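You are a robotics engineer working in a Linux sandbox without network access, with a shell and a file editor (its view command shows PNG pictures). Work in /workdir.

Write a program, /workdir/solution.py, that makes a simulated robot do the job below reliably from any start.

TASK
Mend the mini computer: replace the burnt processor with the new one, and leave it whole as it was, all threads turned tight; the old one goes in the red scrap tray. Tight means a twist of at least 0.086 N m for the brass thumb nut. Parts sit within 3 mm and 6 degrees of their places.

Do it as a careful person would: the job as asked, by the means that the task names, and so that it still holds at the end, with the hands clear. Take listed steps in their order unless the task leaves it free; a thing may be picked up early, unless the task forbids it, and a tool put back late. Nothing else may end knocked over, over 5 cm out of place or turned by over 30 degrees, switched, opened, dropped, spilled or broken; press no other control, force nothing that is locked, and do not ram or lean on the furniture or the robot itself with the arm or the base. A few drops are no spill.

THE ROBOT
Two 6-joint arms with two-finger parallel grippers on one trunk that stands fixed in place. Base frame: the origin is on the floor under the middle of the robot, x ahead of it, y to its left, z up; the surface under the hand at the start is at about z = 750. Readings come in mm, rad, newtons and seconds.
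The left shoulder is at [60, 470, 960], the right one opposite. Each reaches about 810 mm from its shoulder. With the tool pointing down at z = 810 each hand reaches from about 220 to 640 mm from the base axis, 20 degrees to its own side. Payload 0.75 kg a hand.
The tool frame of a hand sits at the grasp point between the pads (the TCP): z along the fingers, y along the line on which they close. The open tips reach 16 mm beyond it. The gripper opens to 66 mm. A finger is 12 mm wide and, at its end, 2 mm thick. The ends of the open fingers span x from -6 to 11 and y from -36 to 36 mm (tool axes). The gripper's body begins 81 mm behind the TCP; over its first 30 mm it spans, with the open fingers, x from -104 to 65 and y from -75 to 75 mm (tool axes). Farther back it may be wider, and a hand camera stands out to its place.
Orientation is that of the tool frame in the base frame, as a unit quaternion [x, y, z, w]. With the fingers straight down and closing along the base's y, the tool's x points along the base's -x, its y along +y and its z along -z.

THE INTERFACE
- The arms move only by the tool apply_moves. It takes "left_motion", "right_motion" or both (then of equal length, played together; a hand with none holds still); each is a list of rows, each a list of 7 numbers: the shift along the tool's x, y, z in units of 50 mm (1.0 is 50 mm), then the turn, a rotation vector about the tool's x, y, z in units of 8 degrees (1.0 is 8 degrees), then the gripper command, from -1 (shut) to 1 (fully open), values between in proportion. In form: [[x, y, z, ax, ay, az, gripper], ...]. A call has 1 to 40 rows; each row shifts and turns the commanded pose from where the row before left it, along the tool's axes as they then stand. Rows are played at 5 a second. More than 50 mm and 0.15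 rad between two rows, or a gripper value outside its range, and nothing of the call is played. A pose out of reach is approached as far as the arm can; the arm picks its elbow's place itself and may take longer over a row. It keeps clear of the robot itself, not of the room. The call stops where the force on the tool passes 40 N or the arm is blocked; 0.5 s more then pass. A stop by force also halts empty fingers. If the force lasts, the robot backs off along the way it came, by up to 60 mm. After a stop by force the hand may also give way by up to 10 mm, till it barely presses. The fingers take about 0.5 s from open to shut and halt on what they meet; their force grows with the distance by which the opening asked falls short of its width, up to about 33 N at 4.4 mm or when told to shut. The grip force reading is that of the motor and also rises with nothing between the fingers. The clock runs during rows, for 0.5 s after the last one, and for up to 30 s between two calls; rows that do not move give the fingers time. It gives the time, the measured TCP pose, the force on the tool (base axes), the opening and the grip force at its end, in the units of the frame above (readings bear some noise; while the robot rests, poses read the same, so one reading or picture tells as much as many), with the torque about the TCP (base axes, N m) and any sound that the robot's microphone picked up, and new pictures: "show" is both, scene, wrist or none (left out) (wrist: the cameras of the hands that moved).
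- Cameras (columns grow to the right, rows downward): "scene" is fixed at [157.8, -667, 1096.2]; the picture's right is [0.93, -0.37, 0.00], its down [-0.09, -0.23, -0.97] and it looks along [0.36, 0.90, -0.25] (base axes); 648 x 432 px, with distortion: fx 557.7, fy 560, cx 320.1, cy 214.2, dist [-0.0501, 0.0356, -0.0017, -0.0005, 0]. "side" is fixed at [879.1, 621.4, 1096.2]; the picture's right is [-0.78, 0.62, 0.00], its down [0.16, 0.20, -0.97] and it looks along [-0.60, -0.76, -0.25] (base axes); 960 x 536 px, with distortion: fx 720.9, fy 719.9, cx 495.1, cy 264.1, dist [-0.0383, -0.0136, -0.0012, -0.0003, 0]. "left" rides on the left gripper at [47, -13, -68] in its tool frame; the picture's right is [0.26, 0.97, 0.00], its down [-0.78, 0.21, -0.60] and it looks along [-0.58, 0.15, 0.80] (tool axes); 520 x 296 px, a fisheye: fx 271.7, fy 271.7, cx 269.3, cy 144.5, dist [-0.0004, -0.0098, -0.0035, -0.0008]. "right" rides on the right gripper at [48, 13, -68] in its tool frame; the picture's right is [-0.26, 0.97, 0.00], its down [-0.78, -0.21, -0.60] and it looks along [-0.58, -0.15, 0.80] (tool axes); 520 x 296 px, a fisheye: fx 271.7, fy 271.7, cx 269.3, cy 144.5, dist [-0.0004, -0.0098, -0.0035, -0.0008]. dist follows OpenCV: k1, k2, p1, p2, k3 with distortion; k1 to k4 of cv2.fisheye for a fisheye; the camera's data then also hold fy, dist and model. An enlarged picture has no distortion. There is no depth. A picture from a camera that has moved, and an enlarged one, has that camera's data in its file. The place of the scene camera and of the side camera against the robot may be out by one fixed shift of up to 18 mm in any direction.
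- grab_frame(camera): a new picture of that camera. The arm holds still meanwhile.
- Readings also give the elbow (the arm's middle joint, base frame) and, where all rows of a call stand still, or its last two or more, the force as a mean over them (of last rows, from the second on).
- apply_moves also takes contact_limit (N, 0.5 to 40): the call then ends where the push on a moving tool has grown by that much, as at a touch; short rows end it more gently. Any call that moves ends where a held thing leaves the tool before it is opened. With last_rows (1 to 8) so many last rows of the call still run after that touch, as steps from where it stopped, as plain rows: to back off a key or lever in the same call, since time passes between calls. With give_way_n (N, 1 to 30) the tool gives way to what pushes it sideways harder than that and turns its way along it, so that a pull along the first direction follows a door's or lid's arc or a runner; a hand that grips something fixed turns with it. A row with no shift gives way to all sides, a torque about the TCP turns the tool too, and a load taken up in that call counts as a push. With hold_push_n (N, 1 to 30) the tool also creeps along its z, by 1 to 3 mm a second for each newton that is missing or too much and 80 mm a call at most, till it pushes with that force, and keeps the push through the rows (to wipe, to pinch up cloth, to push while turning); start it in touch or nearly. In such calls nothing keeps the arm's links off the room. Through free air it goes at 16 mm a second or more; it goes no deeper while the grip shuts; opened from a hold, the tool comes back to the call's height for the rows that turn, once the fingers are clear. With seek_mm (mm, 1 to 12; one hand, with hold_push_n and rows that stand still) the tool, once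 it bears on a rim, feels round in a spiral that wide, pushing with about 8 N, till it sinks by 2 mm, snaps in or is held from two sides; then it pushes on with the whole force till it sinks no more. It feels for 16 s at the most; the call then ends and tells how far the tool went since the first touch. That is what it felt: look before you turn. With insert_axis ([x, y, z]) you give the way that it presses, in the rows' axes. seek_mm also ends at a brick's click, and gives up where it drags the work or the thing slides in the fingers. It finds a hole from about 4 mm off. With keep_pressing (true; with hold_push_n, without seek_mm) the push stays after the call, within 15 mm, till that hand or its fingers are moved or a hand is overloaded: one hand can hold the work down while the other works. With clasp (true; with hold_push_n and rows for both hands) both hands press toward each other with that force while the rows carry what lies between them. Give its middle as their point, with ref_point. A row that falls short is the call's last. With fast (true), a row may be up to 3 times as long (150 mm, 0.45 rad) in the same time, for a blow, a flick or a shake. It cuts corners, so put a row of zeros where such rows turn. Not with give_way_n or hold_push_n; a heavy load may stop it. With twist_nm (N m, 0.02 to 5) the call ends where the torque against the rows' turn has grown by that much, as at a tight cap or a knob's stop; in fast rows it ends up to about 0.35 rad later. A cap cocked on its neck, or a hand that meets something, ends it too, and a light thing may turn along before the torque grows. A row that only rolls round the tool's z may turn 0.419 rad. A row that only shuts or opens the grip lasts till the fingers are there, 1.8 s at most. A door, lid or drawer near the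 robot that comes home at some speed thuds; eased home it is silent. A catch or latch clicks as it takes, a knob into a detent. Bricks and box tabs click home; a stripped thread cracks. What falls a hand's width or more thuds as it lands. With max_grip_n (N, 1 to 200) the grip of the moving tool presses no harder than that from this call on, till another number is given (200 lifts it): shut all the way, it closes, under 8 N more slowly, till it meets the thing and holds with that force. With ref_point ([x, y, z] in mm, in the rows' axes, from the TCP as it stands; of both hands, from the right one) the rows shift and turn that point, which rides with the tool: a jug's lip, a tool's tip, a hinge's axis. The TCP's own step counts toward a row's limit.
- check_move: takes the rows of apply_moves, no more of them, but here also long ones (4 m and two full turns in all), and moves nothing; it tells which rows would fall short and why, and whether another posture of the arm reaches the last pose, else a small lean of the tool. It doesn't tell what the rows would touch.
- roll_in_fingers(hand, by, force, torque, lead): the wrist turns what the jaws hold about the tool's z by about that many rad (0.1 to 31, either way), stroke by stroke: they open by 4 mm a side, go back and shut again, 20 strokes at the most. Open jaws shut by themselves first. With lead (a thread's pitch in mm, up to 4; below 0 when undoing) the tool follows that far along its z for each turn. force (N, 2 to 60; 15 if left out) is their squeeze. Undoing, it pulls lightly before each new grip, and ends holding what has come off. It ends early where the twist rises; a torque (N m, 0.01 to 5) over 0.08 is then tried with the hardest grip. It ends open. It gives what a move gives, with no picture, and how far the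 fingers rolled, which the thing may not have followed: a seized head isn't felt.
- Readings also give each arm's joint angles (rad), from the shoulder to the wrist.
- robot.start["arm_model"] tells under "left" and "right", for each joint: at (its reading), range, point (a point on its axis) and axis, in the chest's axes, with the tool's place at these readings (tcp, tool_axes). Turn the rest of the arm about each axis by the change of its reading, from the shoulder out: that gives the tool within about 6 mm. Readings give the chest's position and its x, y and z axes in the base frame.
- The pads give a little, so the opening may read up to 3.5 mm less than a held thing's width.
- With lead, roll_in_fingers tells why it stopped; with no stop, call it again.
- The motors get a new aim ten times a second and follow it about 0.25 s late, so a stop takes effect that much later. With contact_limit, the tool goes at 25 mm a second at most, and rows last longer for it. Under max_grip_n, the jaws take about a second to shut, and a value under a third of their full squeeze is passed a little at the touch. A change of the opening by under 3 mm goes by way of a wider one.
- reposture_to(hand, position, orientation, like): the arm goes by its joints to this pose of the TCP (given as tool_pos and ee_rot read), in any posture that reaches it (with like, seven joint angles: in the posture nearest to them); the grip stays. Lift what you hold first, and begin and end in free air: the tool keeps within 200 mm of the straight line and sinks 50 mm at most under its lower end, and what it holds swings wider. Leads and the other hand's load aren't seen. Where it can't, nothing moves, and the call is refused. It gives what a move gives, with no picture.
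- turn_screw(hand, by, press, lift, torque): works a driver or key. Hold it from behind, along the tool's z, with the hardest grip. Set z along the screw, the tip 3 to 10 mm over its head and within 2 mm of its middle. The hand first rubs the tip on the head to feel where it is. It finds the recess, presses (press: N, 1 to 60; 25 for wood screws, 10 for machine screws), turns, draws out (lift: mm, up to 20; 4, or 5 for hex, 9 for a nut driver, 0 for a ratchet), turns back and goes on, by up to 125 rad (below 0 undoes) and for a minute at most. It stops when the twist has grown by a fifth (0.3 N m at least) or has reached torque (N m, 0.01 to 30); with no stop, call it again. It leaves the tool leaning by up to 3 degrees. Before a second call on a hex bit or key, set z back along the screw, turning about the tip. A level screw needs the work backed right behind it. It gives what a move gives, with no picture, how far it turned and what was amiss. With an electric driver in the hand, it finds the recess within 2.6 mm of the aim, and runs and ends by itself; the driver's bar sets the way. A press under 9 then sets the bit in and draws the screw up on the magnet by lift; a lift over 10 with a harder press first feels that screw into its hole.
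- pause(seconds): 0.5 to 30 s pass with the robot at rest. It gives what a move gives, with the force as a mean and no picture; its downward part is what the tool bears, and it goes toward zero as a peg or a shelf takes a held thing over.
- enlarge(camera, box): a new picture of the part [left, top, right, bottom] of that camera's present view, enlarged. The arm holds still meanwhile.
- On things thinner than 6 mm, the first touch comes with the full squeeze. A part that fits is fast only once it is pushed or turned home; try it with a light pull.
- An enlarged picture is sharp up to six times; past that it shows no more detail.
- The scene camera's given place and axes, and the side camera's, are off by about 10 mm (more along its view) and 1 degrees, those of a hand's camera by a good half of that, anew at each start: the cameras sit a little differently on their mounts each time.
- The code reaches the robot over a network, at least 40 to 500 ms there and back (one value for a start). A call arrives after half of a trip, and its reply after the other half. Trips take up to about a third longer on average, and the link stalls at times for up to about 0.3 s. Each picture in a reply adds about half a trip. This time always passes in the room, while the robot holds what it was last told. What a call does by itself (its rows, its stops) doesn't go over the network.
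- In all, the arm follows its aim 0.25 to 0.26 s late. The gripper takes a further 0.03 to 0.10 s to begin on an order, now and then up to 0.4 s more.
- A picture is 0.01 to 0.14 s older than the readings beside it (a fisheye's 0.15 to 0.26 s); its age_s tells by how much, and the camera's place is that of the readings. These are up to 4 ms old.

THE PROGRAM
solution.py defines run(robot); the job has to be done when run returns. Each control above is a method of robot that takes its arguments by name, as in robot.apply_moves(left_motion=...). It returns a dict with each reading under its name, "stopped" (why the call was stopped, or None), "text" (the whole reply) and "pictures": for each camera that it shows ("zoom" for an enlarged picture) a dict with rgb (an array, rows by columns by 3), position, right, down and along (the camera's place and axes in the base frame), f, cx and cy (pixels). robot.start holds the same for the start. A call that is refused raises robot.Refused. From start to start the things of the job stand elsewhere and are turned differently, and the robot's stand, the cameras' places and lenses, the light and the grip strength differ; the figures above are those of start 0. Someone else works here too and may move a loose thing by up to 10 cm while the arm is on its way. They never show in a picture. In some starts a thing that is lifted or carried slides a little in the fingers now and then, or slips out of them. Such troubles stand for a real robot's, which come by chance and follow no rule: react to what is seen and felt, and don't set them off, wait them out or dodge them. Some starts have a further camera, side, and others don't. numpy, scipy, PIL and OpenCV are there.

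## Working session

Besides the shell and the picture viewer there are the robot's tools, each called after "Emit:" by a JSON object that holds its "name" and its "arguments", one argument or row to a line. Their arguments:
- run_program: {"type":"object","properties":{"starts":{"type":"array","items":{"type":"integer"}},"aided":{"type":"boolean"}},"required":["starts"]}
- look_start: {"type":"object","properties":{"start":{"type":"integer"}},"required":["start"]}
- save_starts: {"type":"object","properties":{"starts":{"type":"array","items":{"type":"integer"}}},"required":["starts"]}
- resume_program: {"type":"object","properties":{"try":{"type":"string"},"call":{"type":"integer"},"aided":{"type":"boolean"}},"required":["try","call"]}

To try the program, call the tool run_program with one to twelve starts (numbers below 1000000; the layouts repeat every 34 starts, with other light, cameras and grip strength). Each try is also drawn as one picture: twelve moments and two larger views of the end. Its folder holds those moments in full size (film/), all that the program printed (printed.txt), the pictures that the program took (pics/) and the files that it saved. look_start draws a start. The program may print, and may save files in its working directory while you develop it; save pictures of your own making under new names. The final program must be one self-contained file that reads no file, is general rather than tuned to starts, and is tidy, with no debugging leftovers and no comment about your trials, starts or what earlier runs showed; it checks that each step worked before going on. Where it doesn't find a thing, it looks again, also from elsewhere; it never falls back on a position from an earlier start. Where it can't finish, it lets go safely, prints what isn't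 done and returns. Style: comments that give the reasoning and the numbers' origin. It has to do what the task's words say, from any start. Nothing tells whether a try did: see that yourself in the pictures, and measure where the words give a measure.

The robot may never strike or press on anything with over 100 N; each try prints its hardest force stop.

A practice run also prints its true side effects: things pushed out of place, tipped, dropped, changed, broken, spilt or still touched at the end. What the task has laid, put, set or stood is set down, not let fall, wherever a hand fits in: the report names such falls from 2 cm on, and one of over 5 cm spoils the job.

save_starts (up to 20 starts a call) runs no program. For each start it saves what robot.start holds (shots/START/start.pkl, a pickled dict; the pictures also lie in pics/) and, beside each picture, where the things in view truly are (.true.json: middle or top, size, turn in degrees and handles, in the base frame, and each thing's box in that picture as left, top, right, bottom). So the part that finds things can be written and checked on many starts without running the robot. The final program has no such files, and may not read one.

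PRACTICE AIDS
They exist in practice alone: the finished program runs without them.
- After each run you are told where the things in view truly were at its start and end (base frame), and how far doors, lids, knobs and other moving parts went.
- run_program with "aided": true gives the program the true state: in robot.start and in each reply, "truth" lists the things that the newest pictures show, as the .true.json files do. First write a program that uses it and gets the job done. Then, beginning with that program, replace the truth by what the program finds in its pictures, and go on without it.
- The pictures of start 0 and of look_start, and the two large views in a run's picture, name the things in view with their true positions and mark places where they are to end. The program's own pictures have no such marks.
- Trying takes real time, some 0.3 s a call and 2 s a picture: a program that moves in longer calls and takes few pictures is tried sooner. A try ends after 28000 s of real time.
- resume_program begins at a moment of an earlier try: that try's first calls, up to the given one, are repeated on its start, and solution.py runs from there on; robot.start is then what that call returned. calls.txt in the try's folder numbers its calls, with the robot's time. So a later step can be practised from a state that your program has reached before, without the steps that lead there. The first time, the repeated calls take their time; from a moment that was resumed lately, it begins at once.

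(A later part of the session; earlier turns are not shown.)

```bash
cd /workdir; ls; ls src dev; wc -l src/*; cat solution.py | head -20
```

```text
dev
pics
runs
shots
solution.py
src
start0
dev:
__pycache__
build.py
dl.py
drops.py
dry.py
ed.py
geomfit.py
lib.py
m0.py
mont.py
plot.py
reach.py
sk.py
top.py
v.py
x.py

src:
a_geometry.py
b_fit.py
c_models.py
d_arm.py
e_things.py
f_looking.py
g_planning.py
h_handling.py
i_job.py
   337 src/a_geometry.py
   301 src/b_fit.py
   184 src/c_models.py
   303 src/d_arm.py
   279 src/e_things.py
   342 src/f_looking.py
   195 src/g_planning.py
   320 src/h_handling.py
   259 src/i_job.py
  2520 total
import sys; sys.path.insert(0,'/workdir/dev')
from x import *
def run(robot): drive(robot)
```

```bash
cd /workdir; cat src/f_looking.py
```

```text
# ----------------------------------------------------------------------------
# Looking with a hand's camera
# ----------------------------------------------------------------------------

SURE = 0.56     # share of a shape's edges found: a right fit finds 0.7 or more, a wrong one under 0.45


class Looking(Scene):
    def view(self, arm, point=None, half=148):
        """An enlarged picture round a point, or of all that shows between the fingers."""
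        middle = np.array([arm.lens.width, arm.lens.height]) / 2
        pixel = middle if point is None else arm.lens.project(apply(inv(arm.camera), point))
        pixel = np.clip(pixel, half, 2 * middle - half)
        box = [int(x) for x in (*(pixel - half), *(pixel + half))]
        picture = Picture(self.robot.enlarge(camera=arm.side, box=box)["pictures"]["zoom"], arm.cast)
        return View(picture, arm.camera, [(fingers(arm.gap), arm.T, 1.0)])

    def overview(self, arm):
        picture = Picture(self.robot.grab_frame(camera=arm.side)["pictures"][arm.side], arm.cast)
        return View(picture, arm.camera, [(fingers(arm.gap), arm.T, 1.0)])

    def behind(self, view, *but):
        """The view, with all known things but these as hiding what lies behind them."""
        hiders = [(thing.shape, thing.T, 0.5) for thing in self.others(*but) if not thing.doubt]
        return View(view.picture, view.camera, view.hiders + hiders)

    def whole(self, thing, but=()):
        """A thing's shape together with what rides on it."""
        shape = copy.deepcopy(thing.shape)
        for part in self.things:
            if part.carrier is thing and not part.doubt:
                shape.add(part.shape, part.local, () if part in but else ("plate", "fan", "block", "substrate", "lid"))
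        return shape

    def fit(self, view, thing, T, shift, angle, but=()):
        """Fits a thing to a view near T; shift (mm) and angle (degrees) tell how near."""
        fit = locate([self.behind(view, thing)], self.whole(thing, but), T, spread(shift, angle))
        # A side of the bar is mostly seen at such a slant that its two edges show as one.
        fit.good = fit.score > SURE - 0.08 * (thing is self.bar) and fit.count >= 40
        return fit

    def spot(self, view, thing, but=()):
        """Fits a thing near its last pose, and keeps the result if it is good. What it rests on tells how it can lie."""
        if isinstance(thing.carrier, Arm) and abs(thing.local[1, 2]) < 0.7:
            # Flat pads leave a thing free only to slide and to swing between them.
            up = unit(thing.local[:3, 2] * (1, 0, 1))
            across = np.array([0, np.copysign(1, thing.local[1, 1]), 0])
            held, tip = pose(thing.local[:3, 3] * (1, 0, 1), np.c_[np.cross(across, up), across, up]), pose((0, 0, TIP - 3))
            guesses = [(thing.carrier.T @ held, (2.5, 0.4, 2.5), (0.7, 5, 0.5))]
            guesses += [(thing.carrier.T @ nudge(tip, (0, 0, 0, 0, swing * DEG, 0)) @ inv(tip) @ held, (6, 1, 6), (3, 12, 2))
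                        for swing in (0, 25, -25, 50, -50)]
        elif tilt_of(thing.T) > 6 * DEG:
            guesses = [(thing.T, 1.5, 2), (thing.T, 4, 9)]
        elif thing.carrier is self.computer:
            guesses = [(self.computer.T @ level(thing.local), (1, 1, 1.2), (1, 1, 1.5)), (thing.T, 3.5, 6)]
        else:
            guesses = [(level(thing.T), (3, 3, 1.5), (0.6, 0.6, 2)), (thing.T, (7, 7, 4), (3, 3, 6))]
        for guess in guesses:
            fit = self.fit(view, thing, *guess, but)
            if fit.good:
                thing.put(fit.T, thing.carrier)
                if thing in self.nuts and self.sits(thing):         # its stud holds it upright
                    thing.local = flat(*apply(thing.local, (0, 0, thing.size[2] / 2)) - (0, 0, thing.size[2] / 2))
                return True
        return False

    def see(self, arm, *things):
        """Looks at things close to the hand, and tells whether all of them were where they were expected."""
        view = self.view(arm)
        if things[0].carrier is self.computer:
            things = (self.computer, *things)
        return all([self.spot(view, thing, things) for thing in things])

    def marked_corner(self, view, part):
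        """Which corner of a processor (0 to 3) bears the yellow triangle, or None if that doesn't show clearly."""
        yellow = []
        for quarter in range(4):
            points = apply(part.T @ flat(0, 0, 4.4, quarter * np.pi / 2), np.c_[MARK, np.zeros(len(MARK))])
            pixels = view.picture.project(apply(inv(view.camera), points))
            yellow.append(-np.median(view.picture.sample(pixels[None], view.picture.shades()[1] - view.picture.shades()[2] / 2)))
        second, first = np.sort(yellow)[-2:]
        return int(np.argmax(yellow)) if first - second > 0.15 else None

    def viewpoint(self, arm, point, distance, swing=0.0, pitch=0.0):
        """A tool pose whose camera has the point that far away, just above the fingertips in its picture."""
        way = distance * unit(np.array([10, 0, TIP]) - arm.eye[:3, 3])
        for lean in np.arange(0, 70, 5) * DEG:      # the farther the point, the more the hand leans out
            T = arm.leaning(pointing_down(point, arm.bearing(point) + swing, pitch), lean) @ pose(-arm.eye[:3, 3] - way)
            T = raised(T, max(0, self.headroom(arm, T, 45, margin=15 + (FULL_OPENING - arm.opening) / 2, gap=20)))
            if arm.distance(T[:3, 3]) > 240 and arm.reaches(T, 15):
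                return T
        raise Trouble(f"the {arm.side} hand can't get a view of {np.round(point)}")

    def gaze(self, arm, *aim):
        """Takes the camera to a viewpoint. Empty fingers open wide there, to free its view."""
        self.travel(arm, self.viewpoint(arm, *aim), 260)
        if self.load(arm) is None and arm.opening < FULL_OPENING:
            arm.grip(FULL_OPENING)

    def learn_eye(self, arm):
        """The camera sits differently on its mount each time: the fingers, whose shape is known, tell how."""
        for opening in (50, 40, 58):
            arm.grip(opening)
            x = int(arm.lens.project(apply(inv(arm.eye), (TIP_X, 0, TIP)))[0])
            zoom = self.robot.enlarge(camera=arm.side, box=[x - 150, 10, x + 150, arm.lens.height])
            view = View(Picture(zoom["pictures"]["zoom"]), arm.eye)
            fit = locate([view], fingers(opening), np.eye(4), spread((6, 6, 11), 0.6, arm.eye))
            if fit.score > SURE:
                arm.eye = inv(fit.T) @ arm.eye
                break
            arm.move(pose((0, 0.1 * arm.chain.shoulder[1], 0)) @ arm.T)     # against another background
        else:
            raise Trouble(f"the {arm.side} camera doesn't show the fingers")
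        # The fingers are a colourless grey, so their shade in the first picture is the camera's colour cast.
        pixels = patch(arm.lens.width / 2, arm.lens.height / 2, arm.lens.width - 9, arm.lens.height - 9, 6)
        grey = fingers(FULL_OPENING).hides(arm.eye[:3, 3], apply(arm.eye, 200 * arm.lens.rays(pixels)), -2)
        arm.cast = np.array([np.median(arm.lens.sample(pixels[None, grey], shade)) for shade in arm.lens.shades()[:2]])
        arm.opening = FULL_OPENING

    def calibrate(self, arm, doubt, anchored=False):
        """Finds the joints' zero errors (doubt: their size in degrees) from five views of the level computer.

        With anchored, the other arm has found the computer, but for its own waist's error, which no view tells.
        This arm is then thought of as standing where the two agree.
        """
        def on_bench():
            return flat(*self.computer.T[:2, 3], self.bench.height, yaw_of(self.computer.T))

        start, first, sights = arm.offsets, on_bench(), []
        hold = np.array([2, 2, 1, DEG, 2 * DEG] if anchored else [100, 100, 2, 1, 1e-4])
        waist = pose((self.right if arm is self.left else self.left).chain.shoulder)

        def place(x):
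            return waist @ flat(0, 0, 0, x[10]) @ inv(waist) @ nudge(first, np.r_[x[6:9], 0, 0, x[9]])

        def errors(x):
            misses = [gap_between(arm.chain.forward(q + x[:6])[0], place(x) @ inv(seen))
                      / np.repeat([1, 0.25 * DEG], 3) for q, seen in sights]       # what one view is good for
            return np.concatenate([(x[:6] - start) / (doubt * DEG), x[6:] / hold, *misses])

        for distance, swing, pitch in 2 * ((290, 0, 0), (230, 50, 10), (230, -55, -12), (180, 0, -15), (170, -10, 12), (210, 25, 0), (210, -25, 0)):
            self.gaze(arm, self.computer.middle, distance, swing * DEG, pitch * DEG)
            off = doubt / 1.3 if not sights else 1 if len(sights) == 1 else 0.6
            fit = self.fit(self.view(arm, self.computer.middle), self.computer, self.computer.T, off * np.array([7, 7, 4]), off * np.array([1.3, 1.3, 2]))
            sights.append((arm.q, inv(arm.T) @ fit.T))
            x = least_squares(errors, np.r_[arm.offsets, np.zeros(5)], x_scale="jac").x
            if fit.good and errors(x)[11:].std() < 1.2:
                arm.offsets = x[:6]
                self.computer.put(place(x))
                if len(sights) == 5:
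                    break
            else:       # the computer may have been moved
                sights = []
                self.find(arm, self.computer, doubt)
                if np.linalg.norm((on_bench() - first)[:2, 3]) > 40:
                    first = on_bench()
        else:
            raise Trouble(f"the {arm.side} hand's views of the computer don't agree")
        if anchored:
            arm.chain.displace(first @ inv(self.computer.T))
            self.computer.put(first)
        self.bench.height = self.computer.T[2, 3]

    def hunt(self, arm, view, thing, centre, reach, doubt=1.0, least=0.45):
        """Seeks a thing in a view by its colours, and makes sure of it by its edges."""
        base = self.bench.height + (REST_HEIGHT / 2 if thing is self.new else 0)
        spots = self.whole(thing).top_spots()
        if thing is not self.new:
            around = border(*thing.size[:2] + 22, 10)
            spots.append(("wood", np.c_[around, np.zeros(len(around))]))
        for T, _ in search(self.behind(view, thing), spots, base, centre, reach, thing.size[0], thing.period, least):
            if thing.known:
                T = T @ flat(0, 0, 0, thing.period * round(wrap(yaw_of(thing.T) - yaw_of(T)) / thing.period))
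            middle = apply(T, (0, 0, thing.size[2] / 2))
            half = np.clip(0.9 * arm.lens.f[0] * thing.size[0] / np.linalg.norm(middle - view.camera[:3, 3]), 40, 148)
            close = self.view(arm, middle, half)
            turns = (0, thing.alike) if thing.alike else (0,)
            fits = [self.fit(close, thing, T @ flat(0, 0, 0, yaw), doubt * np.array([4, 4, 5]), (doubt, doubt, 5)) for yaw in turns]
            fit = max(fits, key=lambda fit: fit.score)
            if fit.good and fit.score > 0.65:
                thing.put(fit.T)
                return True
        return False

    def find(self, arm, thing, doubt=1.0):
        """Looks for a thing on the bench: round its last place, then all over the arm's side."""
        small = thing.size[1] < 58
        places = [(x, np.sign(arm.chain.shoulder[1]) * y) for y in (70, 250, -60, 430) for x in (420, 330, 510)]
        if thing.known:
            places = [thing.T[:2, 3] + step for step in [(0, 0), *polygon(0, 0, 95, 6)]] + places
        for place in places:
            try:
                self.gaze(arm, np.r_[place, self.bench.height], 260 if small else 370, 0, 10 * DEG)
            except Trouble:
                continue
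            if self.hunt(arm, self.view(arm) if small else self.overview(arm), thing, place, 170 if small else 280, doubt):
                return
        raise Trouble(f"{thing.name} is nowhere to be seen")

    def survey(self, arm):
        """Finds the chip rest and the tray, and maps the bare bench."""
        x, y = self.computer.T[:2, 3]
        views = []
        for place in ((x - 90, y - 90), (x - 90, y + 170), (x + 40, y + 120), (460, 450), (330, 480)):
            self.gaze(arm, np.r_[place, self.bench.height], 380, 0, 20 * DEG)
            views.append(self.overview(arm))
            for thing in (self.rest, self.tray):
                if not thing.known:
                    self.hunt(arm, views[-1], thing, place, 260, least=0.78)
        if not self.rest.known:
            self.find(arm, self.rest)
        for view in views:
            self.bench.note(view)
        for thing in self.standing():
            self.bench.wood[self.bench.under(thing, 14)] = 1        # with the strip that it hides or shades
        self.bench.find_edge()

    def steady_views(self, arm, point, distance, angles):
        """Views of a point by (swing, pitch). Where one shows the computer, that tells its pose better than the joints do."""
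        views = []
        for swing, pitch in angles:
            with contextlib.suppress(Trouble):
                self.gaze(arm, point, distance, swing * DEG, pitch * DEG)
                view = self.view(arm)
                fit = self.fit(view, self.computer, self.computer.T, (3, 3, 1.5), (0.6, 0.6, 2))
                shift = self.computer.T @ inv(fit.T) if fit.good and fit.count > 250 else np.eye(4)
                views.append(View(view.picture, shift @ view.camera, [(shape, shift @ T, swell) for shape, T, swell in view.hiders]))
        return views

    def over_case(self, points):
        return np.all(np.abs(apply(inv(self.computer.T), points)[..., :2]) < CASE / 2 + 5, -1)

    def strewn(self, part, place, count=30000):
        """Random turns and middles for a part that has fallen near the place, onto the bench or onto the computer."""
        random = np.random.default_rng(0)
        middles = np.c_[place[:2] + random.uniform(-120, 120, (count, 2)), np.full(count, self.bench.height)]
        most = (np.pi, np.arcsin(min(1, 65 / part.size[0])), np.pi if part.small else np.pi / 2)
        angles = random.uniform(-1, 1, (count, 3)) * most
        angles[:, 1:] *= random.choice([0, 0.5, 1], (count, 1))
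        R = Rotation.from_euler("ZYX", angles).as_matrix()
        middles[:, 2] += self.over_case(middles) * random.uniform(14, 65, count) + np.abs(R[:, 2]) @ part.size / 2
        return R, middles

    def candidates(self, views, part, place):
        """Fits of a fallen part near the place, the best first. Its pins or guides may have caught it, too."""
        twins = [(thing.shape, thing.T, 1.5) for thing in self.others(part) if np.all(thing.size == part.size)]
        clues = [Clues(View(view.picture, view.camera, view.hiders + twins), part.shape, part.size) for view in views]
        starts = breed(clues, *self.strewn(part, place), lambda middles: self.clearance(middles[:, None], part) > 0)
        starts += [T for start in starts[:1] + starts[4:6] for T in part.other_ways(start)]
        starts.append(self.computer.T @ raised(part.seat, part.stops))
        views = [self.behind(view, part).without_known_edges() for view in views]
        fits = [refine(views, part.shape, T, T, spread(3, 8), 2.5) for T in starts]
        return [fit for fit in ranked(fits, clues) if fit.score > 0.42]

    def open_angles(self, arm, part, distance):
        """Three (swing, pitch), well apart and rather slantwise, from which other things hide little of the part."""
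        points, choices, picked = apply(part.T, thinned(part.shape.points, 40)), [], []
        for swing, pitch in itertools.product(range(-160, 161, 40), (-8, 20)):
            with contextlib.suppress(Trouble):
                eye = apply(self.viewpoint(arm, part.middle, distance, swing * DEG, pitch * DEG), arm.eye[:3, 3])
                hidden = [thing.shape.hides(apply(inv(thing.T), eye), apply(inv(thing.T), points)) for thing in self.others(part)]
                choices.append((np.any(hidden, 0).mean() + abs(swing) / 2000 + pitch / 400, unit(eye - part.middle), (swing, pitch)))
        while len(picked) < min(3, len(choices)):
            picked.append(min(choices, key=lambda one: one[0] + sum(10 * max(one[1] @ two[1] - 0.75, 0) ** 2 for two in picked)))
        return sorted((angles for *_, angles in picked), reverse=True)

    def examine(self, arm, part):
        """Looks at what may be the part from three sides, and tries all the ways that it can lie there."""
        distance = 150 + part.size[0] / 2
        views = self.steady_views(arm, part.middle, distance, self.open_angles(arm, part, distance))
        if len(views) < 2:
            return False
        clues = [Clues(view, part.shape, part.size) for view in views]
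        views = [self.behind(view, part).without_known_edges() for view in views]
        if part.round:
            fits = [refine(views, part.shape, T, T, spread(3, 12), 2.5) for T in [part.T, *part.other_ways(part.T, 40)]]
        else:
            fits = [locate(views, part.shape, T, spread(4, 6), budget=8000) for T in part.other_ways(part.T)]
            fits += [locate(views[::-1], part.shape, fit.T, spread(4, 8)) for fit in ranked(fits, clues)[:2]]
        fits = ranked(fits, clues)
        if not fits or fits[0].count < 120:
            return False
        # The views' poses may disagree by a millimetre or two. Fitted alone each finds more, also of a wrong thing.
        T = fits[0].T
        alone = np.concatenate([refine([view], part.shape, T, T, spread(1, 0.5), 1.5).found for view in views])
        if fits[0].score < SURE and not (len(alone) and alone.mean() > SURE + 0.1):
            return False
        part.put(T)
        return True

    def seek(self, arm, part):
        """Finds a part that may lie anyhow: round where it was last, then farther and farther from there."""
        last = part.T
        steps = [(0, 0), (0, 0), *polygon(0, 0, 160, 6), *polygon(0, 0, 300, 10)]
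        tried = []
        for count, step in enumerate(steps):
            place = np.r_[last[:2, 3] + step, self.bench.height + 20]
            if self.bench.from_edge(place) < 0:
                continue
            part.put(last)
            part.doubt = 60
            angles = ((-160, -10), (-105, -10), (0, 22), (105, -10), (160, -10)) if count == 1 else ((-70, -8), (0, 10), (70, -8))
            views = self.steady_views(arm, place, 250, angles)
            fits = self.candidates(views, part, place) if len(views) > 1 else []
            for fit in fits:
                if sum(k == count for k, _ in tried) == 2:
                    break
                if any(np.linalg.norm(fit.T[:3, 3] - T[:3, 3]) < (20 if k == count else 5 * (count > 1)) for k, T in tried):
                    continue
                tried.append((count, fit.T))
                part.put(fit.T)
                part.doubt = 25
                if self.examine(arm, part):
                    return self.adopt(part, last)
        part.put(last)
        part.doubt = 60
        raise Lost(f"{part.name} is nowhere to be seen")

    def refind(self, arm, thing):
        """Looks at where a thing should be, and seeks it if it isn't there. One view doesn't tell how a part lies askew."""
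        stays_level = thing in (self.computer, self.rest, self.tray)
        for swing in () if thing.doubt else (0, 0.6):
            self.gaze(arm, thing.middle, 150 + thing.size[0] / 2, swing)
            view = self.view(arm)
            if thing.carrier is self.computer:
                self.spot(view, self.computer, [thing])
            if self.spot(view, thing) and (stays_level or self.sits(thing) or self.stands(thing)):
                return
        if not stays_level:
            return self.seek(arm, thing)
        thing.doubt = 110       # someone may have moved it by 10 cm
        self.find(arm, thing)

    def adopt(self, part, last):
        """Of the poses that look the same, a found part gets the one nearest to its last. The bar is alike on both faces."""
        T = part.T
        if part is self.bar and T[2, 2] < 0:
            T = T @ pose((0, 0, 5.8), turn((np.pi, 0, 0)))
        T = max((T @ flat(0, 0, 0, yaw) for yaw in np.arange(0, 6.28, part.period)), key=lambda T: T[:3, 0] @ last[:3, 0])
        part.put(T, self.computer if self.over_case(part.middle) else None)
```

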